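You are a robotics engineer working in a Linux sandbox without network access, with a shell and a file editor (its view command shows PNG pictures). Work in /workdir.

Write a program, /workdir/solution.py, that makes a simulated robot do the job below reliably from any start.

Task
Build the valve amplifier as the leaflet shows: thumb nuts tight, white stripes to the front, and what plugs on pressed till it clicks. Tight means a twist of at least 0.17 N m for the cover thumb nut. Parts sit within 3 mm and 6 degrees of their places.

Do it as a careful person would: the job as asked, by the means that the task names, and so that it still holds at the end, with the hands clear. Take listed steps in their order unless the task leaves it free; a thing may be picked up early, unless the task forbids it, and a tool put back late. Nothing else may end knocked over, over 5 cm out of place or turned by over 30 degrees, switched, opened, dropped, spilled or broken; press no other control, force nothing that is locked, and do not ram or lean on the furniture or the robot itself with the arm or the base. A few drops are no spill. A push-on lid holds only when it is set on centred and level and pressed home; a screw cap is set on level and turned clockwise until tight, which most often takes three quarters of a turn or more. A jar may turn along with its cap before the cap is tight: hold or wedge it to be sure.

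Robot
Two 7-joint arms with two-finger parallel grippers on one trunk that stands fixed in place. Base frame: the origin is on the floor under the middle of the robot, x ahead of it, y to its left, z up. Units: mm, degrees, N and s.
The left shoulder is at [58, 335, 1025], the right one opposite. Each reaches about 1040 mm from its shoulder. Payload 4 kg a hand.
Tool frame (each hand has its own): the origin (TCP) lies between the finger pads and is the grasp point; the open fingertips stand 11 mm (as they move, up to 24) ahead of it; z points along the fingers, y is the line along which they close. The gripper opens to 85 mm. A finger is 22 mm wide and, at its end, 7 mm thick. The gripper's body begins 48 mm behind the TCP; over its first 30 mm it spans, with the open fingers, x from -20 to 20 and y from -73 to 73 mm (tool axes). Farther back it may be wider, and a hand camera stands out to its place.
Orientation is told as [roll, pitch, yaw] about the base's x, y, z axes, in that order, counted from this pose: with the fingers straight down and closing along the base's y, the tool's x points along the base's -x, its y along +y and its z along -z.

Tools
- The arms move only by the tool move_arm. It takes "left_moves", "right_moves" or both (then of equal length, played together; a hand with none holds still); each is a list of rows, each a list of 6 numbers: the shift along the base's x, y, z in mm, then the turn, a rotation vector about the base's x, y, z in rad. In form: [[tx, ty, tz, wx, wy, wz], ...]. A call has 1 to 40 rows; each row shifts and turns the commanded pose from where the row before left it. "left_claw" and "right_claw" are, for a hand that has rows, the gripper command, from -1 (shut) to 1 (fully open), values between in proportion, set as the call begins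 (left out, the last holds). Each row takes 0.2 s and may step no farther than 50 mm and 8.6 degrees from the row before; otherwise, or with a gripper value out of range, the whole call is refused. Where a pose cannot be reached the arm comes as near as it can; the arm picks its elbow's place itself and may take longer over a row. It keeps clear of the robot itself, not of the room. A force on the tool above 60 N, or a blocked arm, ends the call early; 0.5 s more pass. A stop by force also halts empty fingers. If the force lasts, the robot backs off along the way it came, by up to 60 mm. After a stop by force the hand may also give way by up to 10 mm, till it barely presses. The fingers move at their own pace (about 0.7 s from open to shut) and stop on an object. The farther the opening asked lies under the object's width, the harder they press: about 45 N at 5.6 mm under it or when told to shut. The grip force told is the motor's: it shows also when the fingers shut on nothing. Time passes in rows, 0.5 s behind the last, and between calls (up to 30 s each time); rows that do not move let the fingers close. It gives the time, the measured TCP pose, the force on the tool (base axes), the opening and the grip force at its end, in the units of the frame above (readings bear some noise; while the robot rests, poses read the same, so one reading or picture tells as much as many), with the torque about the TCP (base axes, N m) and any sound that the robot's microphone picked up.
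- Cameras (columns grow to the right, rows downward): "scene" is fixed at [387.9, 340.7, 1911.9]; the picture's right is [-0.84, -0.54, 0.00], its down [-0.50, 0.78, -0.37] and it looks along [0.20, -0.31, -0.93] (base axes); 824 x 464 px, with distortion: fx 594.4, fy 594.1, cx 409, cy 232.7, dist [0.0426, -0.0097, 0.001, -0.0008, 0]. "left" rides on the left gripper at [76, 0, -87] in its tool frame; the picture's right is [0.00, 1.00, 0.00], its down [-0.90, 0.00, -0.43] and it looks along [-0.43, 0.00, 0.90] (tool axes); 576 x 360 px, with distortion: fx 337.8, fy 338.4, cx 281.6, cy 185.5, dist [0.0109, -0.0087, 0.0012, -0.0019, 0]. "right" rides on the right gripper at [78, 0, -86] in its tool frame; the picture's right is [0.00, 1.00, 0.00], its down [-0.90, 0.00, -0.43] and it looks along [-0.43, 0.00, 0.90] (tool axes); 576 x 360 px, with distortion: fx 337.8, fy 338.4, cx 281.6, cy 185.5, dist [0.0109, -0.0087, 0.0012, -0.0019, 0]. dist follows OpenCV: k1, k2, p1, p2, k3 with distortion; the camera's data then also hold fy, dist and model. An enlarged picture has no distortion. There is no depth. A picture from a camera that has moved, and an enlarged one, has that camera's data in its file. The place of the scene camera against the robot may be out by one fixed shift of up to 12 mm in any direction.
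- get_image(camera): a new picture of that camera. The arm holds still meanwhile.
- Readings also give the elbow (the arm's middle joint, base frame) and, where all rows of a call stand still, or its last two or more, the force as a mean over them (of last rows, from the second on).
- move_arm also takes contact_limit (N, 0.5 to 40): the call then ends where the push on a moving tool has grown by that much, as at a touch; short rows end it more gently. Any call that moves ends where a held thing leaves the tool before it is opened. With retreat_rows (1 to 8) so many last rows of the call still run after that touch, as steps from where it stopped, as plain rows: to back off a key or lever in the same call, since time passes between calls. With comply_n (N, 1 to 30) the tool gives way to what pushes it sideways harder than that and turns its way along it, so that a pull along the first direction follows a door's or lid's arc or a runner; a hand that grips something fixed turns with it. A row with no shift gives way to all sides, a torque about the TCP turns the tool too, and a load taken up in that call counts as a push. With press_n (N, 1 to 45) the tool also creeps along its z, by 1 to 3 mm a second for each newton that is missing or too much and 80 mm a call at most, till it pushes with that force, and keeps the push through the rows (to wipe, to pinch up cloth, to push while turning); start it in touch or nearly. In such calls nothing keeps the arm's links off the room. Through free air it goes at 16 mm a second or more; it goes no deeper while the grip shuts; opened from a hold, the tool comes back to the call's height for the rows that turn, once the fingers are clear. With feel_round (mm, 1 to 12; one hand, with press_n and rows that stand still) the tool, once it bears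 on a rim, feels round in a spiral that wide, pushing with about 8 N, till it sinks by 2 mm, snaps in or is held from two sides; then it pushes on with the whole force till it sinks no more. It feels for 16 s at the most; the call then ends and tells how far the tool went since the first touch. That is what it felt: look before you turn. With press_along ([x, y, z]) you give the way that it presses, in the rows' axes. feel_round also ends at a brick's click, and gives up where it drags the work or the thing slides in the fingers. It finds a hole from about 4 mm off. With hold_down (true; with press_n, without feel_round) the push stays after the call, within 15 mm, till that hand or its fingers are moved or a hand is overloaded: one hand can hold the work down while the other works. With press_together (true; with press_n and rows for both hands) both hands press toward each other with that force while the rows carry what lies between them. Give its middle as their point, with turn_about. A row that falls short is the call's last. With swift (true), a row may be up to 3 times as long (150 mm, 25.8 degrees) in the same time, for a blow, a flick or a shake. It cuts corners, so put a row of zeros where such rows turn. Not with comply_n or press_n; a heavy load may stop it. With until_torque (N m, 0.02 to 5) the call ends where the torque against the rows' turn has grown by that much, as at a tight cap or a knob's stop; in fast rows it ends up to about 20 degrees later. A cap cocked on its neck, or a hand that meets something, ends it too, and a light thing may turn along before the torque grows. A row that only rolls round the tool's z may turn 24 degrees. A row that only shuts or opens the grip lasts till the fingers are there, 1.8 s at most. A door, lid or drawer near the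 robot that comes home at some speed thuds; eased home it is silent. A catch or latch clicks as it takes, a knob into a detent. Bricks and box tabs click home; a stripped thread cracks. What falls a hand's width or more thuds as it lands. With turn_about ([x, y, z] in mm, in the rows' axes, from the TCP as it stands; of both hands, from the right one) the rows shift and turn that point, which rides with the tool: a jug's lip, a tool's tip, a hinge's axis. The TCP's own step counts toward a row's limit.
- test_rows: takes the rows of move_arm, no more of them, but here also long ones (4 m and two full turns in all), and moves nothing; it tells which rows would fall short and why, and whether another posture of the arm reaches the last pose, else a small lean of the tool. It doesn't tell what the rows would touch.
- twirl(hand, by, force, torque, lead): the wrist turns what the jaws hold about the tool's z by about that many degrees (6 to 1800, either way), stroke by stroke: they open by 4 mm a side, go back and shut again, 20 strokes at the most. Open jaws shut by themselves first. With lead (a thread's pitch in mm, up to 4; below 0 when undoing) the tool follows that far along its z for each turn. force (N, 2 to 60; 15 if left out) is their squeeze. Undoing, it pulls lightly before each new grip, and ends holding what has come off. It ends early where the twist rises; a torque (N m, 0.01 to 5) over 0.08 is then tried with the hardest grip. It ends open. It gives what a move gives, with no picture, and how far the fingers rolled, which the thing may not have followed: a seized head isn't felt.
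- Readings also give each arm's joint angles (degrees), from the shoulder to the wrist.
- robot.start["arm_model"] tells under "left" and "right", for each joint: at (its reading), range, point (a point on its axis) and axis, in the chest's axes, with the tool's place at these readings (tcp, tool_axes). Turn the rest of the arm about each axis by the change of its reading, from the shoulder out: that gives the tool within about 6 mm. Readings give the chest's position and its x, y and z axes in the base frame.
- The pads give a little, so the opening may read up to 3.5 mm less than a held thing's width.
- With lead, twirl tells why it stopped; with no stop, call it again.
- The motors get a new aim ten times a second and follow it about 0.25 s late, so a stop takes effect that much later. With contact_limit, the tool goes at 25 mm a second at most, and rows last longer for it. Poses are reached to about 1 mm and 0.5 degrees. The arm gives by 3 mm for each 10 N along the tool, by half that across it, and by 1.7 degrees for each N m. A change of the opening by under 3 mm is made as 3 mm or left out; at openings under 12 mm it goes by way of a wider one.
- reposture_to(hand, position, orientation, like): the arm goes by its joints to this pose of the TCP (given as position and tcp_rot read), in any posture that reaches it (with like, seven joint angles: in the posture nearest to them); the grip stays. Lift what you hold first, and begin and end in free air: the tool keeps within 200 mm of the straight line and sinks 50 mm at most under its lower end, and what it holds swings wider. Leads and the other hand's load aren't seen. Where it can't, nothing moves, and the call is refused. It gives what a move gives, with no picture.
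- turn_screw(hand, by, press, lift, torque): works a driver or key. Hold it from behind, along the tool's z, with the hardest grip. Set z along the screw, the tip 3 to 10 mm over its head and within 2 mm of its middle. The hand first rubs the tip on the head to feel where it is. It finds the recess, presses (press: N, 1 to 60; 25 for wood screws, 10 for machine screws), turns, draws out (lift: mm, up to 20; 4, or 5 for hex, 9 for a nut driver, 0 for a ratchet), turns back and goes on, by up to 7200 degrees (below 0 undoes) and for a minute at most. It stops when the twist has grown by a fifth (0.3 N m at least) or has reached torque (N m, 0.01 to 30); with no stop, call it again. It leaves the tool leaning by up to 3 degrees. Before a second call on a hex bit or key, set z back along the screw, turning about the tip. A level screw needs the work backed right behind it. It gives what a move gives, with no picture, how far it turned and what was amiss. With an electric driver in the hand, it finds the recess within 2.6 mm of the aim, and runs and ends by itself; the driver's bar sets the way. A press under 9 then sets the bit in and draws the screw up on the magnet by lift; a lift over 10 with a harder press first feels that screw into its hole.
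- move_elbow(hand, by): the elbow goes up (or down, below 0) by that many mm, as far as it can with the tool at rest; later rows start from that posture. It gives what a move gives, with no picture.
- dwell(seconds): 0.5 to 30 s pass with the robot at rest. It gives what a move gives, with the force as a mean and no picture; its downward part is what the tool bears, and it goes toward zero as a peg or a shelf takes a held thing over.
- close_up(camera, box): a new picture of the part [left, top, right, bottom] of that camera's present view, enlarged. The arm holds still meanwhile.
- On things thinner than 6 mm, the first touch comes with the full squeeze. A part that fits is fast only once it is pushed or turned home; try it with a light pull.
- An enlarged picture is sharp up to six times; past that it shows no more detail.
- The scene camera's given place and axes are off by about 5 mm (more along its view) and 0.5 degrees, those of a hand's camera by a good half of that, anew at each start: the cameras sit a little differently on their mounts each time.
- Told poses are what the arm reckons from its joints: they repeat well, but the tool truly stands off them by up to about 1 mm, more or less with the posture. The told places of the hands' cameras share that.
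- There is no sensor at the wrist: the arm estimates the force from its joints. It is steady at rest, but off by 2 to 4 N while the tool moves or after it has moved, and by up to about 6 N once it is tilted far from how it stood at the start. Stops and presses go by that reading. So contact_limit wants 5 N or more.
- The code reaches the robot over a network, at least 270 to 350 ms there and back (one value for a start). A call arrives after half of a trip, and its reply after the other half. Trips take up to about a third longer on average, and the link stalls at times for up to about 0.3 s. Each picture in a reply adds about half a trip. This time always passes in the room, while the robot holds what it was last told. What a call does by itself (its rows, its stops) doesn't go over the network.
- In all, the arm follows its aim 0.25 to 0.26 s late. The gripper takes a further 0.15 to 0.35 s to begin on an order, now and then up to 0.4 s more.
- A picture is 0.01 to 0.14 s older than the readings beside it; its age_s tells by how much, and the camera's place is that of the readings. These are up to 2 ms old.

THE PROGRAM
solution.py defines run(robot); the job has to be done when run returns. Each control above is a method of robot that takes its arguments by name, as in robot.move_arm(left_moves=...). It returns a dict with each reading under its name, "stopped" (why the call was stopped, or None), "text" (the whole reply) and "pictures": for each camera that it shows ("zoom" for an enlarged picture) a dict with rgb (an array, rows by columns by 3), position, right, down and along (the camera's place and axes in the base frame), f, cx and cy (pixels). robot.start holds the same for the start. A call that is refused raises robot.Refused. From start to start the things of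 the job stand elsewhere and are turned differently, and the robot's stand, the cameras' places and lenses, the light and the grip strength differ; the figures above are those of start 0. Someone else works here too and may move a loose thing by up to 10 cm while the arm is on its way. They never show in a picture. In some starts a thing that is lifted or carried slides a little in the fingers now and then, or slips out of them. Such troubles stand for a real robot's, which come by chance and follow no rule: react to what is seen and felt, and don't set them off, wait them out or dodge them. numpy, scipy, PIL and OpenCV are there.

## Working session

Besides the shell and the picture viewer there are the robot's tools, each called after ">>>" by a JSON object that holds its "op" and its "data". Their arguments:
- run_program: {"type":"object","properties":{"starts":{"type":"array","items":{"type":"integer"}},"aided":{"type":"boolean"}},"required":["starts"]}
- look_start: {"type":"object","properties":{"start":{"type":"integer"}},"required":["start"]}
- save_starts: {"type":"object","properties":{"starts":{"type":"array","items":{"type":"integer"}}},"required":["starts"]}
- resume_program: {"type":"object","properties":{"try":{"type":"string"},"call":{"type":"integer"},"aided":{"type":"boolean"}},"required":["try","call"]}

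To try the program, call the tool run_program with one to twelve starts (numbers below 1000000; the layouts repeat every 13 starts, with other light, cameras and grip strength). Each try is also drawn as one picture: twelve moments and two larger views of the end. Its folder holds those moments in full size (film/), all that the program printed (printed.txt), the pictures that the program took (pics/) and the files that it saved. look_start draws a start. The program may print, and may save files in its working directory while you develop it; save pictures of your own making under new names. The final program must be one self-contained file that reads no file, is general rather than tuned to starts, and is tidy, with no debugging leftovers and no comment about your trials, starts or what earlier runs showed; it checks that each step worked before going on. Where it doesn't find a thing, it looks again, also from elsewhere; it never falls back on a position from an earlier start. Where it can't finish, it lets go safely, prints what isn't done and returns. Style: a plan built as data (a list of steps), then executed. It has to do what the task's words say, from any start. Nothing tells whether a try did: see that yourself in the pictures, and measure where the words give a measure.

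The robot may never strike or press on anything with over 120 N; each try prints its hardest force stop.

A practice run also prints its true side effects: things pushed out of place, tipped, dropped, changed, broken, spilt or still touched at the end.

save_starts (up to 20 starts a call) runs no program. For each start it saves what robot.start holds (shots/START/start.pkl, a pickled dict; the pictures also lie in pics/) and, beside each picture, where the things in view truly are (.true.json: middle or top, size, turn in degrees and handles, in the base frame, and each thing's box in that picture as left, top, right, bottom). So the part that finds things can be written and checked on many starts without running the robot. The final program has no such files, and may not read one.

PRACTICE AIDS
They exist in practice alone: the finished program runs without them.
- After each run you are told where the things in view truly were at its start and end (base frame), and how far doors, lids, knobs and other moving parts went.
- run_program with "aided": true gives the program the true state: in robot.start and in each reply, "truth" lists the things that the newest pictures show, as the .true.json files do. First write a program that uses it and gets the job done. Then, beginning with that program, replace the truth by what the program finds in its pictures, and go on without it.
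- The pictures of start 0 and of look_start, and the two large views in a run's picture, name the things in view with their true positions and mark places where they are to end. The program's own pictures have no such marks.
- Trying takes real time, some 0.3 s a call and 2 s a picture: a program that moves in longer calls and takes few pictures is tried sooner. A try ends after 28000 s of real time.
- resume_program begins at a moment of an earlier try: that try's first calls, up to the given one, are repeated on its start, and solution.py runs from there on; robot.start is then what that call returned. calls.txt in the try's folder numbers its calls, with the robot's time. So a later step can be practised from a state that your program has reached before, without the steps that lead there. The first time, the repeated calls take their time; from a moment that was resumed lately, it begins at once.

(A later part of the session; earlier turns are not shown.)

View /workdir/view/scenes0.png

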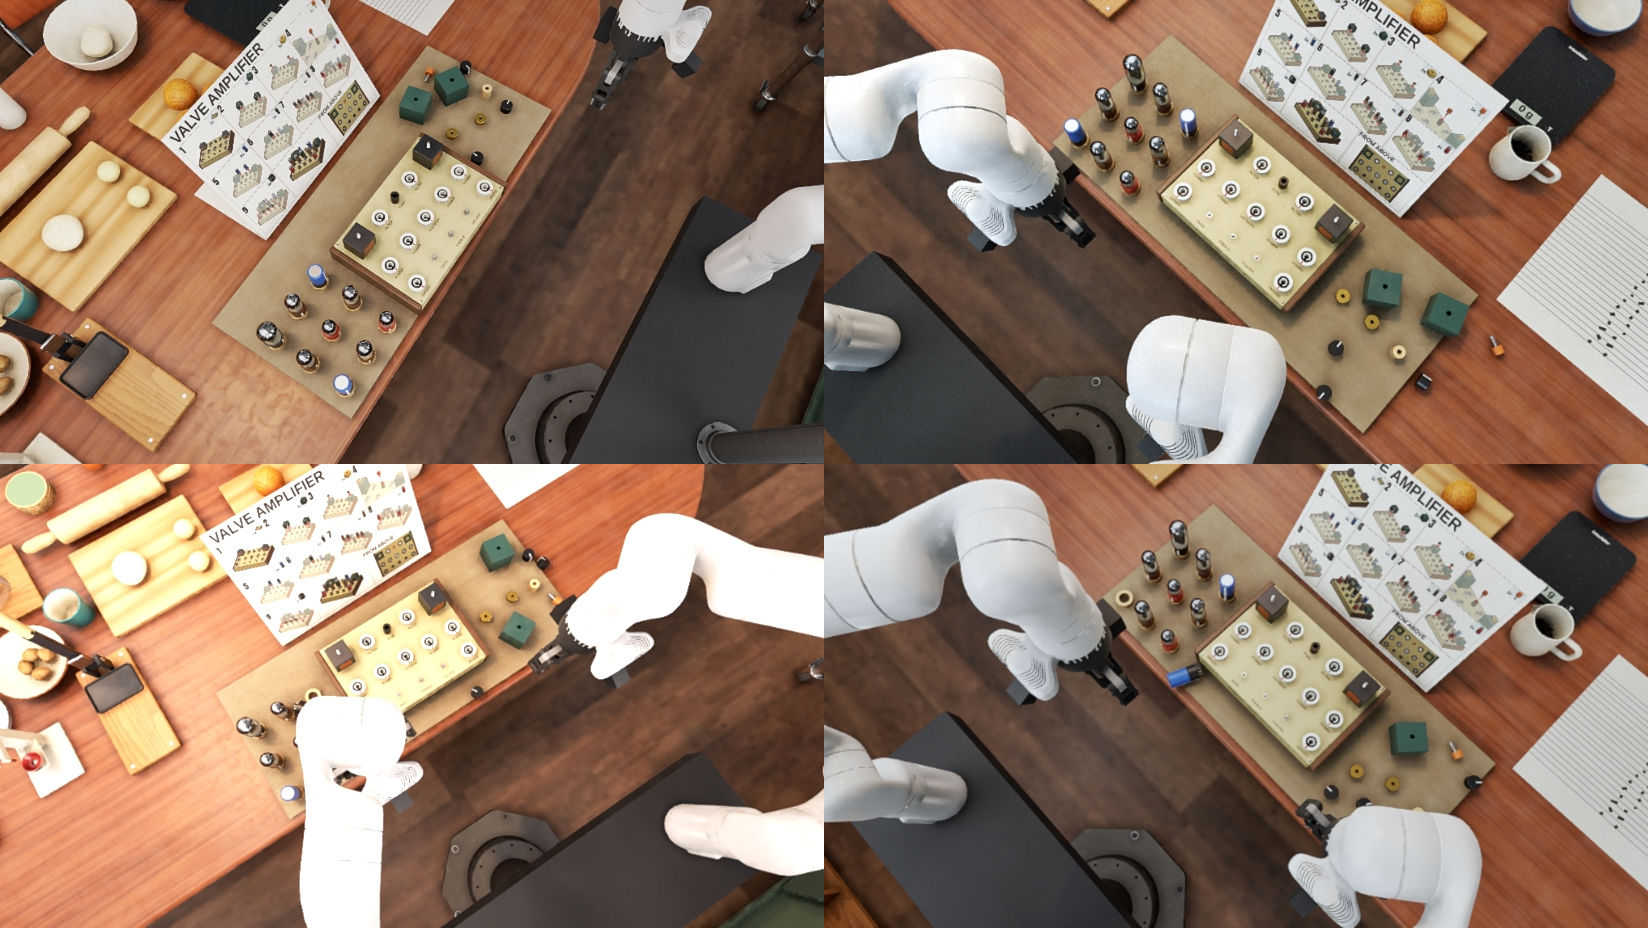

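View /workdir/view/scenes4.png

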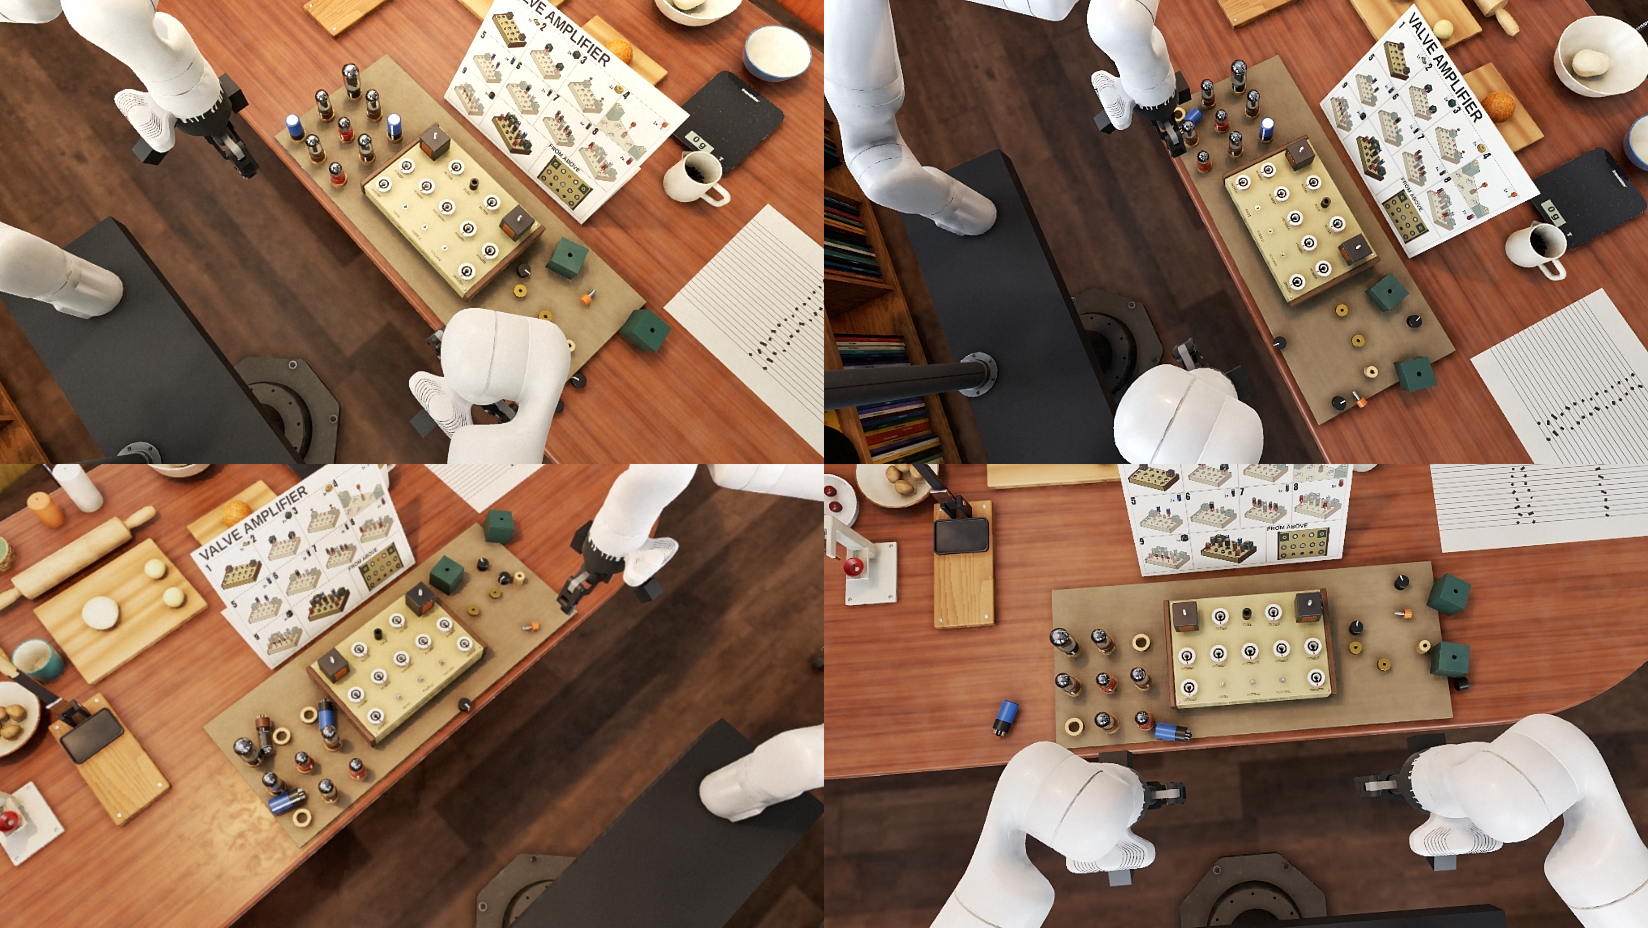

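View /workdir/view/scenes8.png

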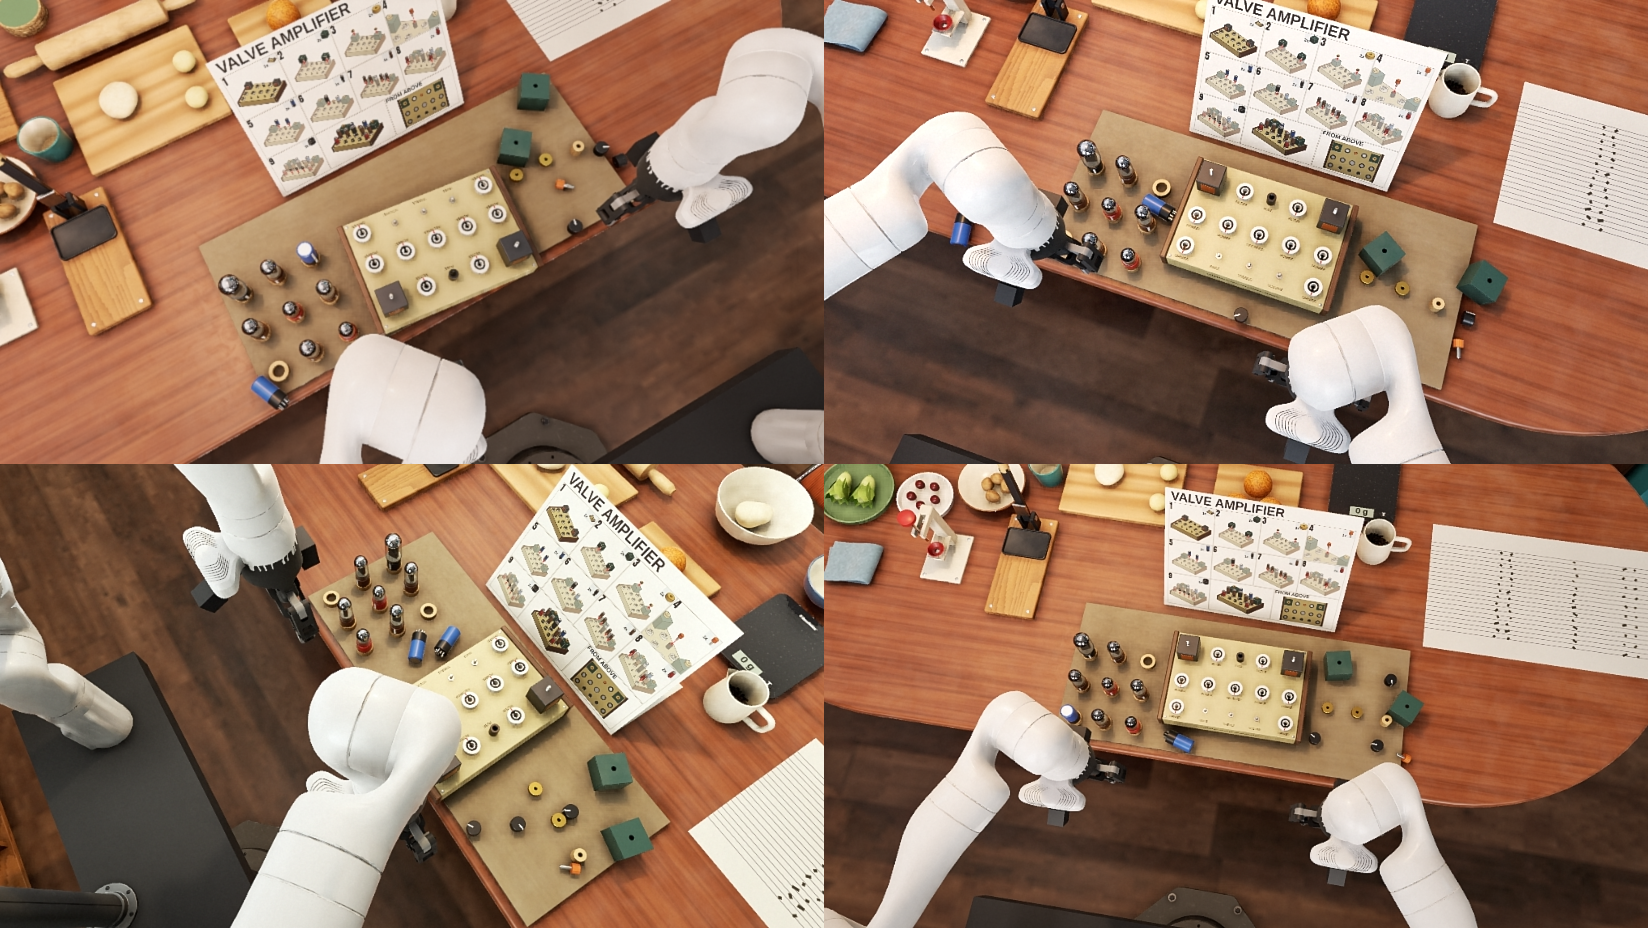

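```bash
cd /workdir; cat > solution.py <<'EOF'
import numpy as np
def proj(p, X):
    d = np.asarray(X,float) - p['position']
    z = d@p['along']
    return p['cx']+p['f']*(d@p['right'])/z, p['cy']+p['f']*(d@p['down'])/z
def run(robot):
    s = robot.start
    for t in s['truth'] if isinstance(s['truth'], list) else s['truth'].items(): print(t)
    r = robot.close_up(camera='scene', box=[195,0,450,200])
    print(r['text'])
    print({k:(v if k!='rgb' else v.shape) for k,v in r['pictures']['zoom'].items()})
    for b in ([200,20,320,110],[290,0,410,90],[350,0,470,90],[210,90,330,180],[300,70,420,160],[250,120,370,200],[360,70,470,150]):
        r = robot.close_up(camera='scene', box=b)
        print(r['pictures']['zoom']['rgb'].shape)
EOF
```

```text
(no output)
```

>>> {"op": "run_program", "data": {"starts": [8], "aided": true}}

```text
start 8: the program ran to its end; ended at 4 s after 8 calls; force stops 0; side effects: none; picture: runs/002_start8/film.png
truly, at the start (base frame, mm): amplifier chassis middle [629.0, 27.0, 816.0], turned 84.0 degrees; transformer cover middle [738.0, -207.0, 785.0], turned -129.0 degrees; transformer cover middle [825.0, -306.0, 785.0], turned 146.0 degrees; rectifier valve middle [735.0, 385.0, 815.0], turned -65.0 degrees; power valve middle [575.0, 315.0, 808.0], turned -120.0 degrees; power valve middle [655.0, 385.0, 808.0], turned -80.0 degrees; power valve middle [655.0, 245.0, 808.0], turned -50.0 degrees; power valve middle [735.0, 315.0, 808.0], turned -105.0 degrees; driver valve middle [575.0, 245.0, 798.0], turned -125.0 degrees; driver valve middle [655.0, 315.0, 798.0], turned -70.0 degrees; filter capacitor middle [735.0, 245.0, 799.0], turned -60.0 degrees; filter capacitor middle [545.0, 411.0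, 776.0], turned 110.0 degrees; cover thumb nut middle [690.0, -185.0, 768.0], turned -90.0 degrees; cover thumb nut middle [690.0, -253.0, 768.0], turned -90.0 degrees; fuse carrier middle [626.0, -258.0, 770.0], turned 137.0 degrees; pointer knob middle [545.0, -226.0, 770.0], turned 73.0 degrees
truly, at the end (base frame, mm): amplifier chassis middle [629.0, 27.0, 816.0], turned 84.0 degrees; transformer cover middle [738.0, -207.0, 785.0], turned -129.0 degrees; transformer cover middle [825.0, -306.0, 785.0], turned 146.0 degrees; rectifier valve middle [735.0, 385.0, 815.0], turned -65.0 degrees; power valve middle [575.0, 315.0, 808.0], turned -120.0 degrees; power valve middle [655.0, 385.0, 808.0], turned -80.0 degrees; power valve middle [655.0, 245.0, 808.0], turned -50.0 degrees; power valve middle [735.0, 315.0, 808.0], turned -105.0 degrees; driver valve middle [575.0, 245.0, 798.0], turned -125.0 degrees; driver valve middle [655.0, 315.0, 798.0], turned -70.0 degrees; filter capacitor middle [735.0, 245.0, 799.0], turned -60.0 degrees; filter capacitor middle [545.0, 411.0, 776.0], turned 110.0 degrees; cover thumb nut middle [690.0, -185.0, 768.0], turned -90.0 degrees; cover thumb nut middle [690.0, -253.0, 768.0], turned -90.0 degrees; fuse carrier middle [626.0, -258.0, 770.0], turned 137.0 degrees; pointer knob middle [545.0, -226.0, 770.0], turned 73.0 degrees
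7.0, 785.0], 'size': [56.0, 56.0, 49.0], 'yaw': -129.0, 'tilt': 0, 'foot_top_z': [761.0, 810.0]}
{'name': 'transformer cover', 'centre': [825.0, -306.0, 785.0], 'size': [56.0, 56.0, 49.0], 'yaw': 146.0, 'tilt': 0, 'foot_top_z': [761.0, 810.0]}
{'name': 'rectifier valve', 'centre': [735.0, 385.0, 815.0], 'size': [36.0, 36.0, 103.0], 'yaw': -65.0, 'tilt': 0, 'foot_top_z': [764.0, 867.0]}
{'name': 'power valve', 'centre': [575.0, 315.0, 808.0], 'size': [31.0, 31.0, 89.0], 'yaw': -120.0, 'tilt': 0, 'foot_top_z': [764.0, 853.0]}
{'name': 'power valve', 'centre': [655.0, 385.0, 808.0], 'size': [31.0, 31.0, 89.0], 'yaw': -80.0, 'tilt': 0, 'foot_top_z': [764.0, 853.0]}
{'name': 'power valve', 'centre': [655.0, 245.0, 808.0], 'size': [31.0, 31.0, 89.0], 'yaw': -50.0, 'tilt': 0, 'foot_top_z': [764.0, 853.0]}
{'name': 'power valve', 'centre': [735.0, 315.0, 808.0], 'size': [31.0, 31.0, 89.0], 'yaw': -105.0, 'tilt': 0, 'foot_top_z': [764.0, 853.0]}
{'name': 'driver valve', 'centre': [575.0, 245.0, 798.0], 'size': [31.0, 31.0, 69.0], 'yaw': -125.0, 'tilt': 0, 'foot_top_z': [764.0, 833.0]}
{'name': 'driver valve', 'centre': [655.0, 315.0, 798.0], 'size': [31.0, 31.0, 69.0], 'yaw': -70.0, 'tilt': 0, 'foot_top_z': [764.0, 833.0]}
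{'name': 'filter capacitor', 'centre': [735.0, 245.0, 799.0], 'size': [31.0, 31.0, 71.0], 'yaw': -60.0, 'tilt': 0, 'foot_top_z': [764.0, 835.0]}
{'name': 'filter capacitor', 'centre': [545.0, 411.0, 776.0], 'size': [31.0, 31.0, 71.0], 'yaw': 110.0, 'tilt': 91, 'foot_top_z': [757.0, 796.0]}
{'name': 'cover thumb nut', 'centre': [690.0, -185.0, 768.0], 'size': [24.0, 24.0, 14.0], 'yaw': -90.0, 'tilt': 0, 'foot_top_z': [761.0, 775.0]}
{'name': 'cover thumb nut', 'centre': [690.0, -253.0, 768.0], 'size': [24.0, 24.0, 14.0], 'yaw': -90.0, 'tilt': 0, 'foot_top_z': [761.0, 775.0]}
{'name': 'fuse carrier', 'centre': [626.0, -258.0, 770.0], 'size': [18.0, 18.0, 34.0], 'yaw': 137.0, 'tilt': 90, 'foot_top_z': [759.0, 781.0]}
{'name': 'pointer knob', 'centre': [545.0, -226.0, 770.0], 'size': [26.0, 26.0, 19.0], 'yaw': 73.0, 'tilt': 0, 'foot_top_z': [761.0, 780.0]}
2.31 times; it has an f, cx and cy of its own
{'position': array([ 397.5,  195.4, 1800.1]), 'right': array([-0.486 , -0.8739,  0.    ]), 'down': array([-0.8357,  0.4648, -0.2924]), 'along': array([ 0.2555, -0.1421, -0.9563]), 'f': 1299.9, 'cx': 610.2, 'cy': 535.0, 'age_s': 0.112, 'rgb': (460, 824, 3)}
(460, 824, 3)
(460, 824, 3)
(460, 824, 3)
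(460, 824, 3)
(460, 824, 3)
(460, 824, 3)
(460, 824, 3)
```

>>> {"op": "look_start", "data": {"start": 1}}

```text
time: 0.0
left_position: [439.8, 134.5, 1061.4]
left_tcp_rot: [0.0, 0.0, -0.1]
left_force: [0.0, 0.0, 0.0]
left_wrist_torque: [0.0, 0.0, 0.0]
left_width: 85.3
left_grasp_force: 0.0
left_joint angles: [3.6, 19.5, -33.5, 83.4, 10.8, 80.3, 142.7]
left_elbow: [197.0, 328.0, 1423.1]
right_position: [423.2, -180.5, 1131.6]
right_tcp_rot: [0.0, 0.0, -0.1]
right_force: [0.0, 0.0, 0.0]
right_wrist_torque: [0.0, 0.0, 0.0]
right_width: 85.3
right_grasp_force: 0.0
right_joint angles: [-11.6, 15.5, -46.4, 77.6, 11.2, 91.5, 146.5]
right_elbow: [163.9, -359.0, 1431.0]
chest position: [-0.1, -0.0, 1024.8]
chest axes: [[1.0, -0.0004, 0.0], [0.0004, 1.0, 0.0], [0.0, 0.0, 1.0]]
pictures: runs/003_start1/pics/000_scene.png, runs/003_start1/pics/000_right.png, runs/003_start1/pics/000_left.png
```

```bash
cd /workdir; ls -R runs; cat runs/002_start8/calls.txt
```

```text
runs:
002_start8
003_start1

runs/002_start8:
calls.txt
film
film.png
pics
printed.txt
solution.py

runs/002_start8/film:
00_0s.png
01_0s.png
02_0s.png
03_0s.png
04_0s.png
05_0s.png
06_4s.png
07_4s.png
08_4s.png
09_4s.png
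10_4s.png
11_4s.png

runs/002_start8/pics:
000_left.json
000_left.png
000_right.json
000_right.png
000_scene.json
000_scene.png
001_zoom.json
001_zoom.png
002_zoom.json
002_zoom.png
003_zoom.json
003_zoom.png
004_zoom.json
004_zoom.png
005_zoom.json
005_zoom.png
006_zoom.json
006_zoom.png
007_zoom.json
007_zoom.png
008_zoom.json
008_zoom.png

runs/003_start1:
pics

runs/003_start1/pics:
000_left.json
000_left.png
000_right.json
000_right.png
000_scene.json
000_scene.png
1 0.2 s close_up
2 0.6 s close_up
3 1.1 s close_up
4 1.6 s close_up
5 2.0 s close_up
6 2.5 s close_up
7 2.9 s close_up
8 3.4 s close_up
```

View /workdir/runs/002_start8/film.png

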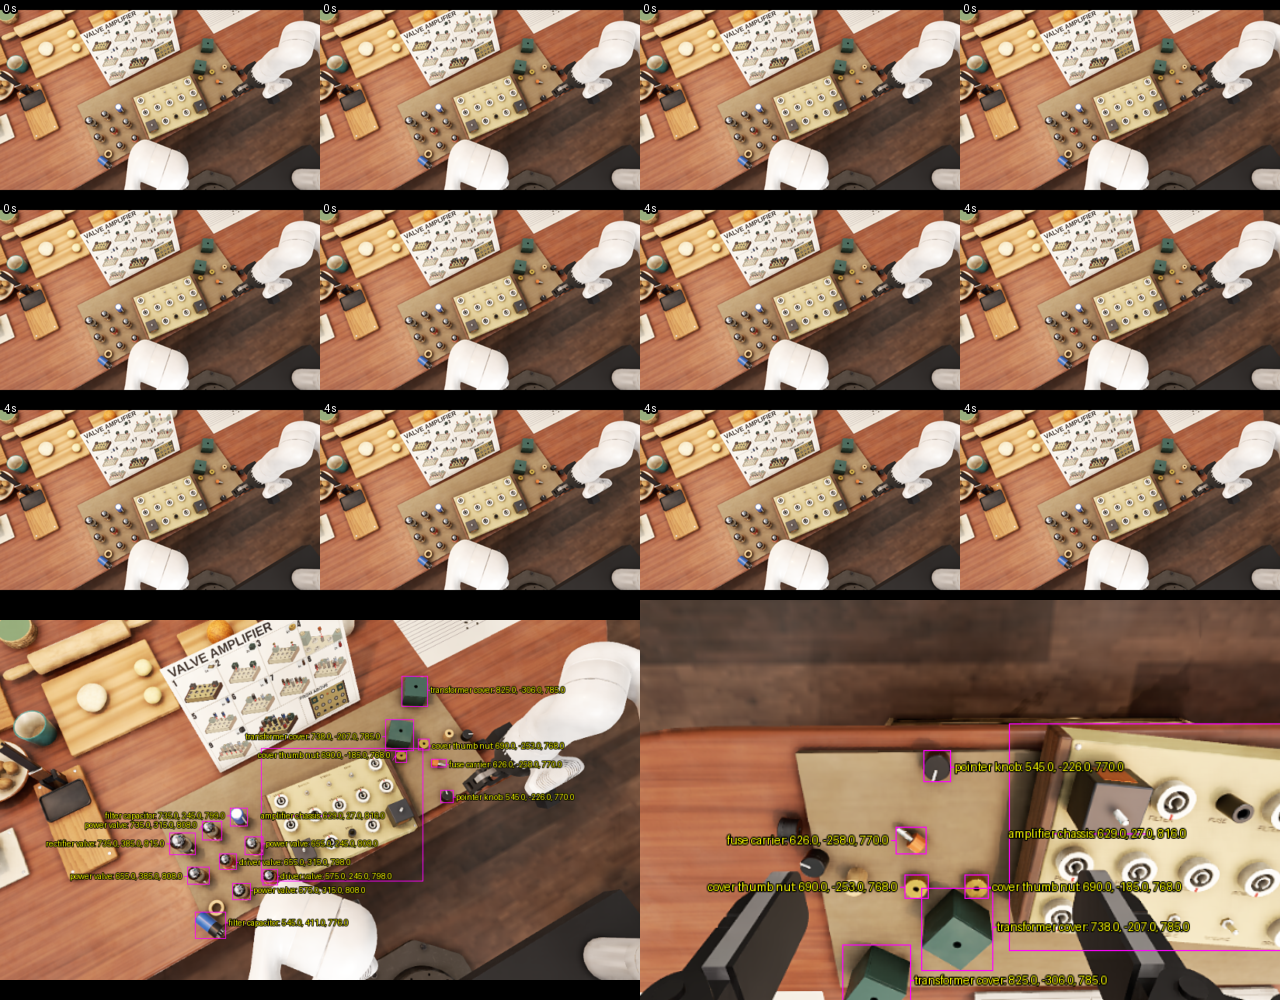

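View /workdir/runs/002_start8/pics/001_zoom.png

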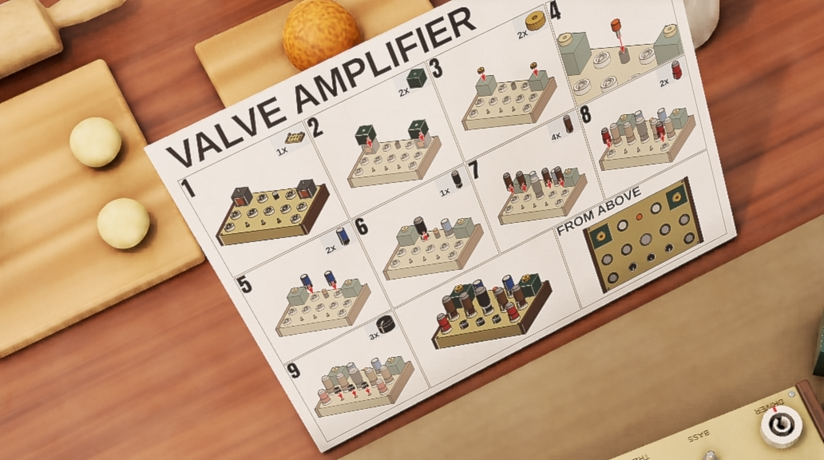

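View /workdir/runs/002_start8/pics/008_zoom.png

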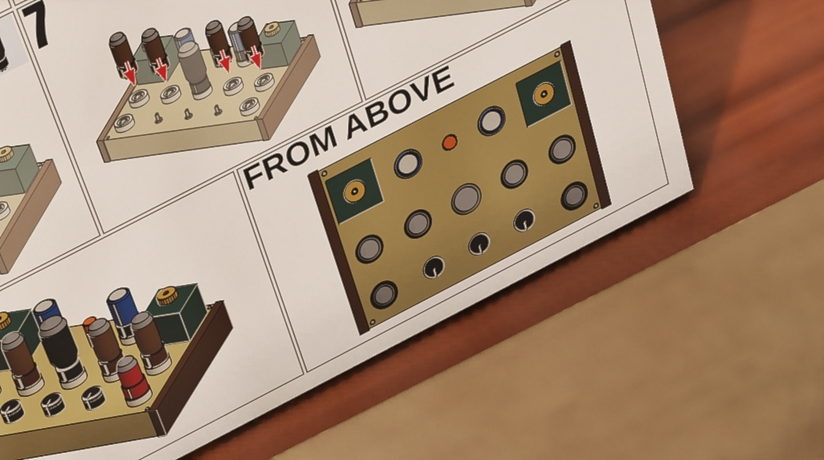

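View /workdir/runs/002_start8/pics/004_zoom.png

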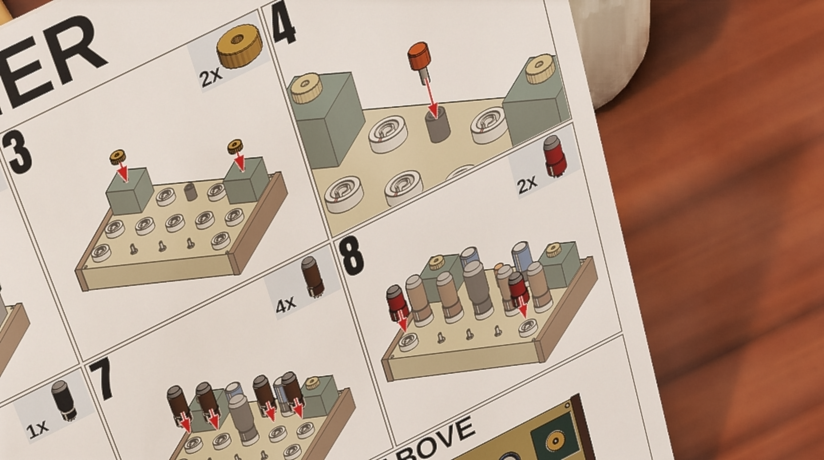

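View /workdir/runs/002_start8/pics/007_zoom.png

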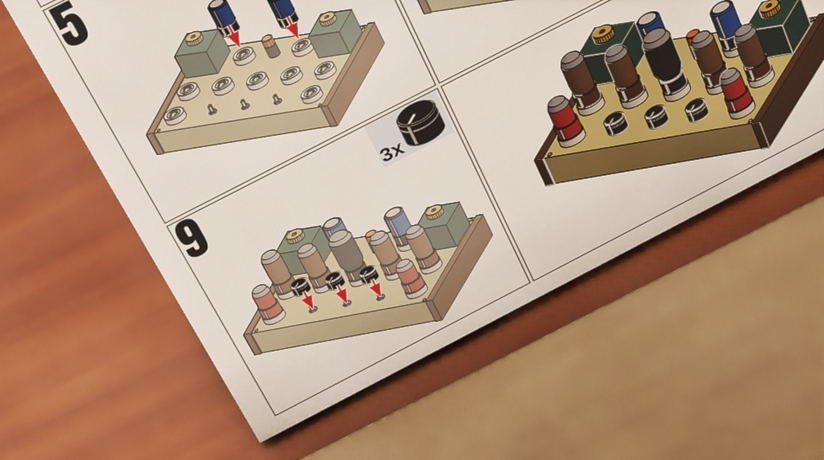

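```bash
cd /workdir; cat > lib0.py <<'EOF'
import numpy as np, pickle, time
from scipy.spatial.transform import Rotation as Rot
R0 = np.diag([-1.,1.,-1.])
def rot_of(rpy): return Rot.from_euler('xyz', rpy, degrees=True).as_matrix() @ R0
def rpy_of(R): return Rot.from_matrix(R @ R0.T).as_euler('xyz', degrees=True)
def Rz(a): return Rot.from_euler('z', a, degrees=True).as_matrix()
def Ry(a): return Rot.from_euler('y', a, degrees=True).as_matrix()
def Rx(a): return Rot.from_euler('x', a, degrees=True).as_matrix()
def down(yaw=0, pitch=0): return Rz(yaw) @ Ry(pitch) @ R0
def proj(p, X):
    d = np.asarray(X,float) - p['position']
    z = d@p['along']
    return p['cx']+p['f']*(d@p['right'])/z, p['cy']+p['f']*(d@p['down'])/z
class B:
    def __init__(s, robot):
        s.r = robot; s.last = robot.start
    def pose(s, h): return np.array(s.last[h+'_position']), rot_of(s.last[h+'_tcp_rot'])
    def call(s, name, **k):
        t=time.time()
        s.last = getattr(s.r, name)(**k)
        return s.last
    def go(s, h, p=None, R=None, claw=None, step=40, ang=8, **k):
        p0,Ra = s.pose(h)
        p = p0 if p is None else np.asarray(p,float); R = Ra if R is None else R
        w = Rot.from_matrix(R@Ra.T).as_rotvec()
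        n = int(max(1, np.ceil(np.linalg.norm(p-p0)/step), np.ceil(np.degrees(np.linalg.norm(w))/ang)))
        rows = [list(map(float,(p-p0)/n))+list(map(float,w/n))]*n
        if claw is not None: k[h+'_claw']=claw
        while rows:
            r = s.call('move_arm', **{h+'_moves':rows[:40]}, **k); rows=rows[40:]
            if r['stopped']: break
        return r
    def zoom(s, h, X, half):
        p,R = s.pose(h)
        cam = dict(position=p+R@np.array([76.5,0,-87]), right=R@np.array([0,1.,0]), down=R@np.array([-.902,0,-.431]), along=R@np.array([-.431,0,.902]), f=337.8,cx=281.6,cy=185.5)
        u,v = proj(cam, X)
        r = s.r.close_up(camera=h, box=[int(max(0,u-half*1.6)),int(max(0,v-half)),int(min(576,u+half*1.6)),int(min(360,v+half))])
        return r['pictures']['zoom']
    def look(s,h,X,dist,yaw=0,pitch=0,half=60,up=0):
        R=down(yaw,pitch)
        a = R@Ry(up)@np.array([-.431,0,.902])
        c = np.asarray(X,float)-a*dist
        r=s.go(h,c-R@np.array([76.5,0,-87]),R)
        return s.zoom(h,X,half)
EOF
cat > solution.py <<'EOF'
exec(open('/workdir/lib0.py').read())
def run(robot):
    b=B(robot)
    t=time.time()
    r=b.go('left',[560,265,1000],down())
    print(time.time()-t, r['text'], r.keys(), r['pictures'].keys())
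    b.look('left',[575,195,790],260,half=50)
    b.look('left',[575,335,790],260,half=50)
    b.look('left',[655,265,800],300,half=110)
    b.go('left',[450,400,1050],down())
    b.look('right',[700,-20,816],350,half=120)
    b.look('right',[640,-20,816],230,half=50)
    b.look('right',[640,-140,816],230,half=50)
    b.look('right',[760,-20,816],230,half=50)
    b.look('right',[760,-140,850],230,half=50)
    b.look('right',[690,-235,768],230,half=30)
    b.look('right',[745,-277,790],230,half=60)
    b.look('right',[813,-491,759],230,half=30)
    b.look('right',[539,-320,770],230,half=30)
    print(time.time()-t)
EOF
```

```text
(no output)
```

>>> {"op": "run_program", "data": {"starts": [1], "aided": true}}

```text
start 1: the program ran to its end; ended at 40 s after 26 calls; force stops 0; side effects: none; picture: runs/004_start1/film.png
truly, at the start (base frame, mm): amplifier chassis middle [700.0, -20.0, 816.0], turned -90.0 degrees; transformer cover middle [745.0, -277.0, 785.0], turned -58.0 degrees; transformer cover middle [784.0, -387.0, 785.0], turned -73.0 degrees; rectifier valve middle [735.0, 335.0, 815.0], turned -65.0 degrees; power valve middle [575.0, 265.0, 808.0], turned -120.0 degrees; power valve middle [655.0, 335.0, 808.0], turned -80.0 degrees; power valve middle [655.0, 195.0, 808.0], turned -50.0 degrees; power valve middle [735.0, 265.0, 808.0], turned -105.0 degrees; driver valve middle [575.0, 195.0, 798.0], turned -125.0 degrees; driver valve middle [655.0, 265.0, 798.0], turned -70.0 degrees; filter capacitor middle [735.0, 195.0, 799.0], turned -60.0 degrees; filter capacitor middle [575.0, 335.0, 799.0], turned -115.0 degrees; cover thumb nut middle [690.0, -235.0, 768.0], turned -90.0 degrees; cover thumb nut middle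 [690.0, -303.0, 768.0], turned -90.0 degrees; fuse carrier middle [813.0, -491.0, 759.0], turned 154.0 degrees; pointer knob middle [539.0, -320.0, 770.0], turned -92.0 degrees
truly, at the end (base frame, mm): amplifier chassis middle [700.0, -20.0, 816.0], turned -90.0 degrees; transformer cover middle [745.0, -277.0, 785.0], turned -58.0 degrees; transformer cover middle [784.0, -387.0, 785.0], turned -73.0 degrees; rectifier valve middle [735.0, 335.0, 815.0], turned -65.0 degrees; power valve middle [575.0, 265.0, 808.0], turned -120.0 degrees; power valve middle [655.0, 335.0, 808.0], turned -80.0 degrees; power valve middle [655.0, 195.0, 808.0], turned -50.0 degrees; power valve middle [735.0, 265.0, 808.0], turned -105.0 degrees; driver valve middle [575.0, 195.0, 798.0], turned -125.0 degrees; driver valve middle [655.0, 265.0, 798.0], turned -70.0 degrees; filter capacitor middle [735.0, 195.0, 799.0], turned -60.0 degrees; filter capacitor middle [575.0, 335.0, 799.0], turned -115.0 degrees; cover thumb nut middle [690.0, -235.0, 768.0], turned -90.0 degrees; cover thumb nut middle [690.0, -303.0, 768.0], turned -90.0 degrees; fuse carrier middle [813.0, -491.0, 759.0], turned 154.0 degrees; pointer knob middle [539.0, -320.0, 770.0], turned -92.0 degrees
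1.387563705444336 time: 1.8
left_position: [560.0, 265.8, 1000.4]
left_tcp_rot: [-0.2, 0.1, -0.1]
left_force: [-0.7, 0.4, 0.7]
left_wrist_torque: [-0.29, -0.17, 0.02]
left_width: 85.3
left_grasp_force: 0.1
left_joint angles: [-9.9, 31.8, -29.2, 76.1, 15.1, 76.0, 160.8]
left_elbow: [274.0, 374.1, 1383.8]
right_position: [423.3, -180.5, 1131.6]
right_tcp_rot: [0.0, 0.0, -0.1]
right_force: [-0.8, -0.8, -0.2]
right_wrist_torque: [0.01, -0.15, 0.04]
right_width: 85.3
right_grasp_force: 0.2
right_joint angles: [-11.6, 15.5, -46.4, 77.6, 11.2, 91.5, 146.5]
right_elbow: [163.9, -359.0, 1431.0]
left joints allow a turn about the tool's z of: [50.0, -360.0]
chest position: [-0.1, -0.1, 1024.8]
chest axes: [[1.0, 0.0, 0.0], [0.0, 1.0, 0.0001], [0.0, -0.0001, 1.0]] dict_keys(['stopped', 'text', 'time', 'left_position', 'left_tcp_rot', 'left_force', 'left_wrist_torque', 'left_width', 'left_grasp_force', 'left_joint angles', 'left_elbow', 'right_position', 'right_tcp_rot', 'right_force', 'right_wrist_torque', 'right_width', 'right_grasp_force', 'right_joint angles', 'right_elbow', "left joints allow a turn about the tool's z of", 'chest position', 'chest axes', 'truth', 'pictures']) dict_keys([])
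34.65263605117798
```

```bash
cd /workdir; ls runs/004_start1/pics; cat > mont.py <<'EOF'
import sys
from PIL import Image, ImageDraw
def mont(files,out,cols=2,w=None):
    ims=[Image.open(f).convert('RGB') for f in files]
    if w: ims=[i.resize((w,int(i.height*w/i.width)),Image.LANCZOS) for i in ims]
    W=max(i.width for i in ims);H=max(i.height for i in ims)
    rows=(len(ims)+cols-1)//cols
    M=Image.new('RGB',(W*cols,H*rows))
    for k,i in enumerate(ims):
        ImageDraw.Draw(i).text((3,3),files[k].split('/')[-1],fill=(0,255,0))
        M.paste(i,((k%cols)*W,(k//cols)*H))
    M.save(out)
if __name__=='__main__':
    mont(sys.argv[3:],sys.argv[1],int(sys.argv[2]))
EOF
python3 mont.py view/a.png 3 $(ls runs/004_start1/pics/*zoom.png | head -6);python3 mont.py view/b.png 3 $(ls runs/004_start1/pics/*zoom.png | tail -6); cat runs/004_start1/pics/002_zoom.json
```

```text
000_left.json
000_left.png
000_right.json
000_right.png
000_scene.json
000_scene.png
003_zoom.json
003_zoom.png
006_zoom.json
006_zoom.png
008_zoom.json
008_zoom.png
012_zoom.json
012_zoom.png
014_zoom.json
014_zoom.png
017_zoom.json
017_zoom.png
020_zoom.json
020_zoom.png
022_zoom.json
022_zoom.png
025_zoom.json
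025_zoom.png
027_zoom.json
027_zoom.png
030_zoom.json
030_zoom.png
032_zoom.json
032_zoom.pngcat: runs/004_start1/pics/002_zoom.json: No such file or directory
```

View /workdir/view/a.png

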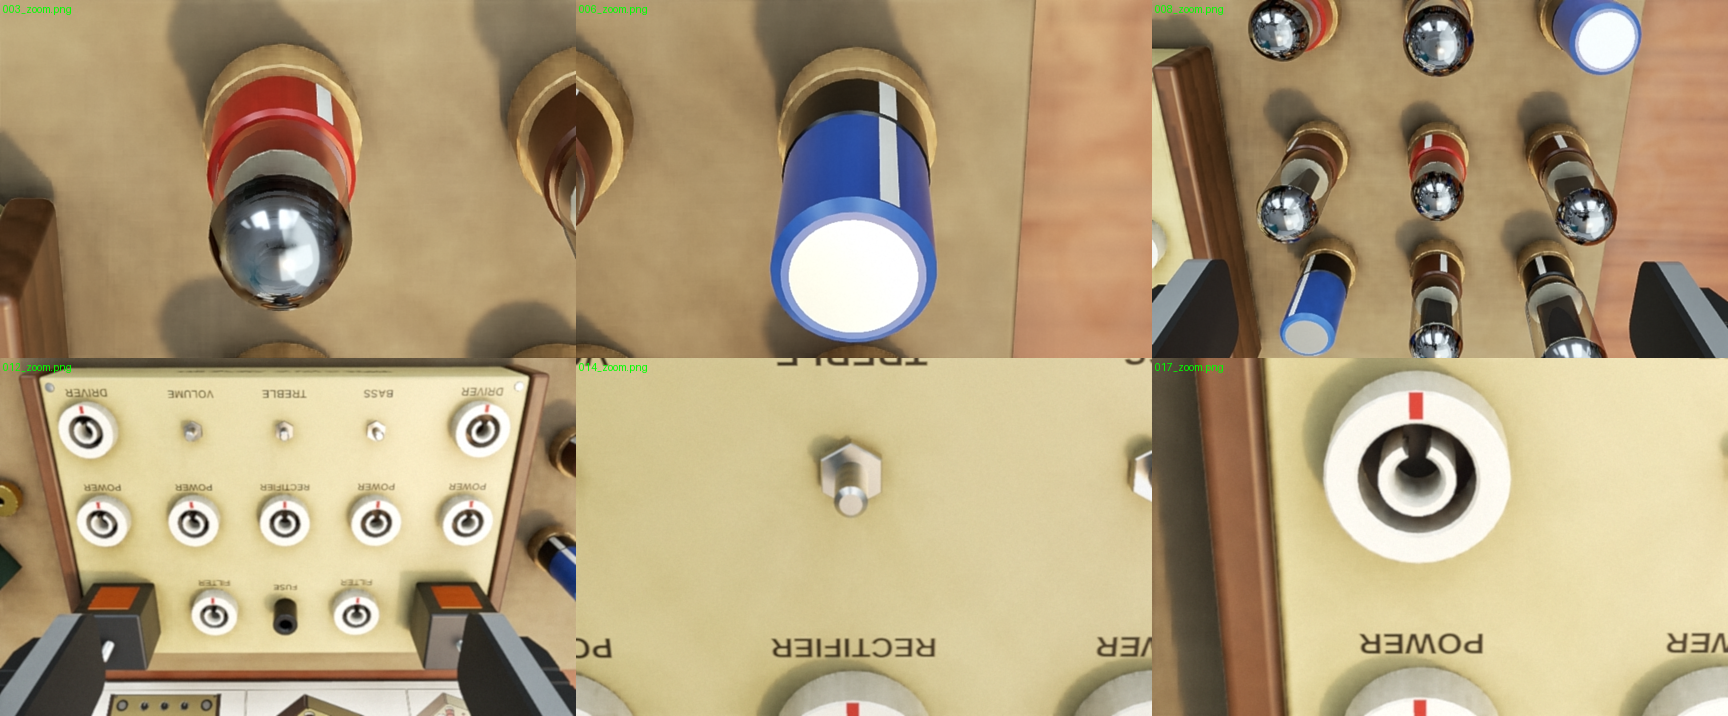

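View /workdir/view/b.png

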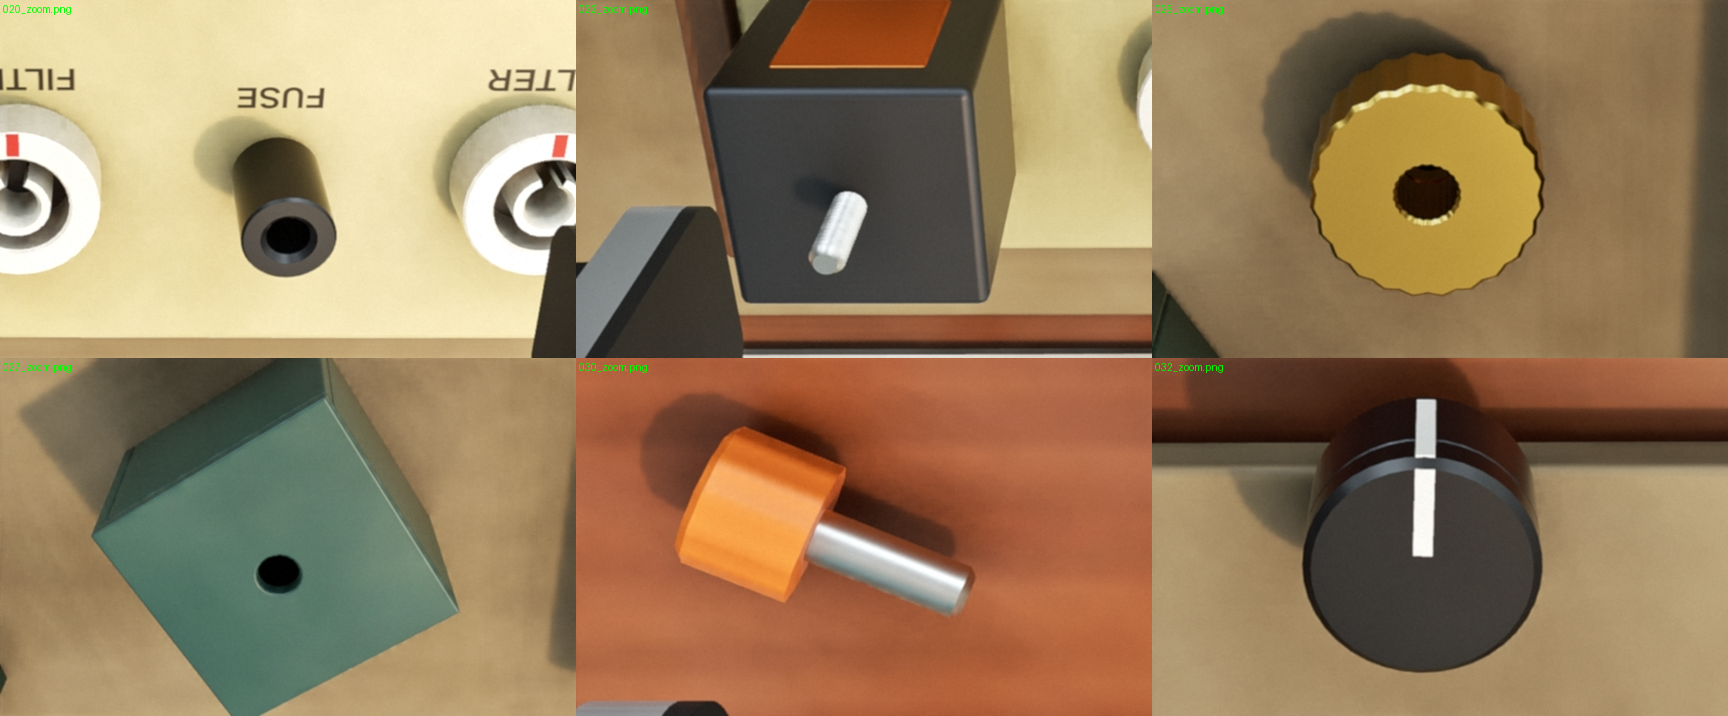

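```bash
cd /workdir; cat > solution.py <<'EOF'
exec(open('/workdir/lib0.py').read())
def run(robot):
    b=B(robot)
    T=robot.start['truth']
    b.look('left',[603,472,765],200,yaw=-88+90-90,pitch=-30,half=60)
    b.look('left',[603,472,765],200,yaw=0,pitch=0,half=70)
    b.look('left',[603,472,765],200,yaw=0,pitch=-35,half=50)
    b.look('left',[575,335,770],230,yaw=0,pitch=0,half=40)
    b.look('left',[735,335,810],260,yaw=0,pitch=-35,half=80)
    b.look('left',[575,265,810],230,yaw=0,pitch=-40,half=80)
    b.go('left',[450,400,1050],down())
    b.look('right',[735,-430,770],300,half=120)
    for t in b.last.get('truth',[]): print(t)
    b.look('right',[620,-450,765],200,half=60)
    b.look('right',[950,-60,850],350,pitch=-15,half=130)
    b.look('right',[950,100,850],350,pitch=-15,half=130)
    b.look('right',[650,-20,816],230,pitch=-45,half=60)
    b.look('right',[650,-140,816],230,pitch=-45,half=60)
    print(b.last['text'])
EOF
```

```text
(no output)
```

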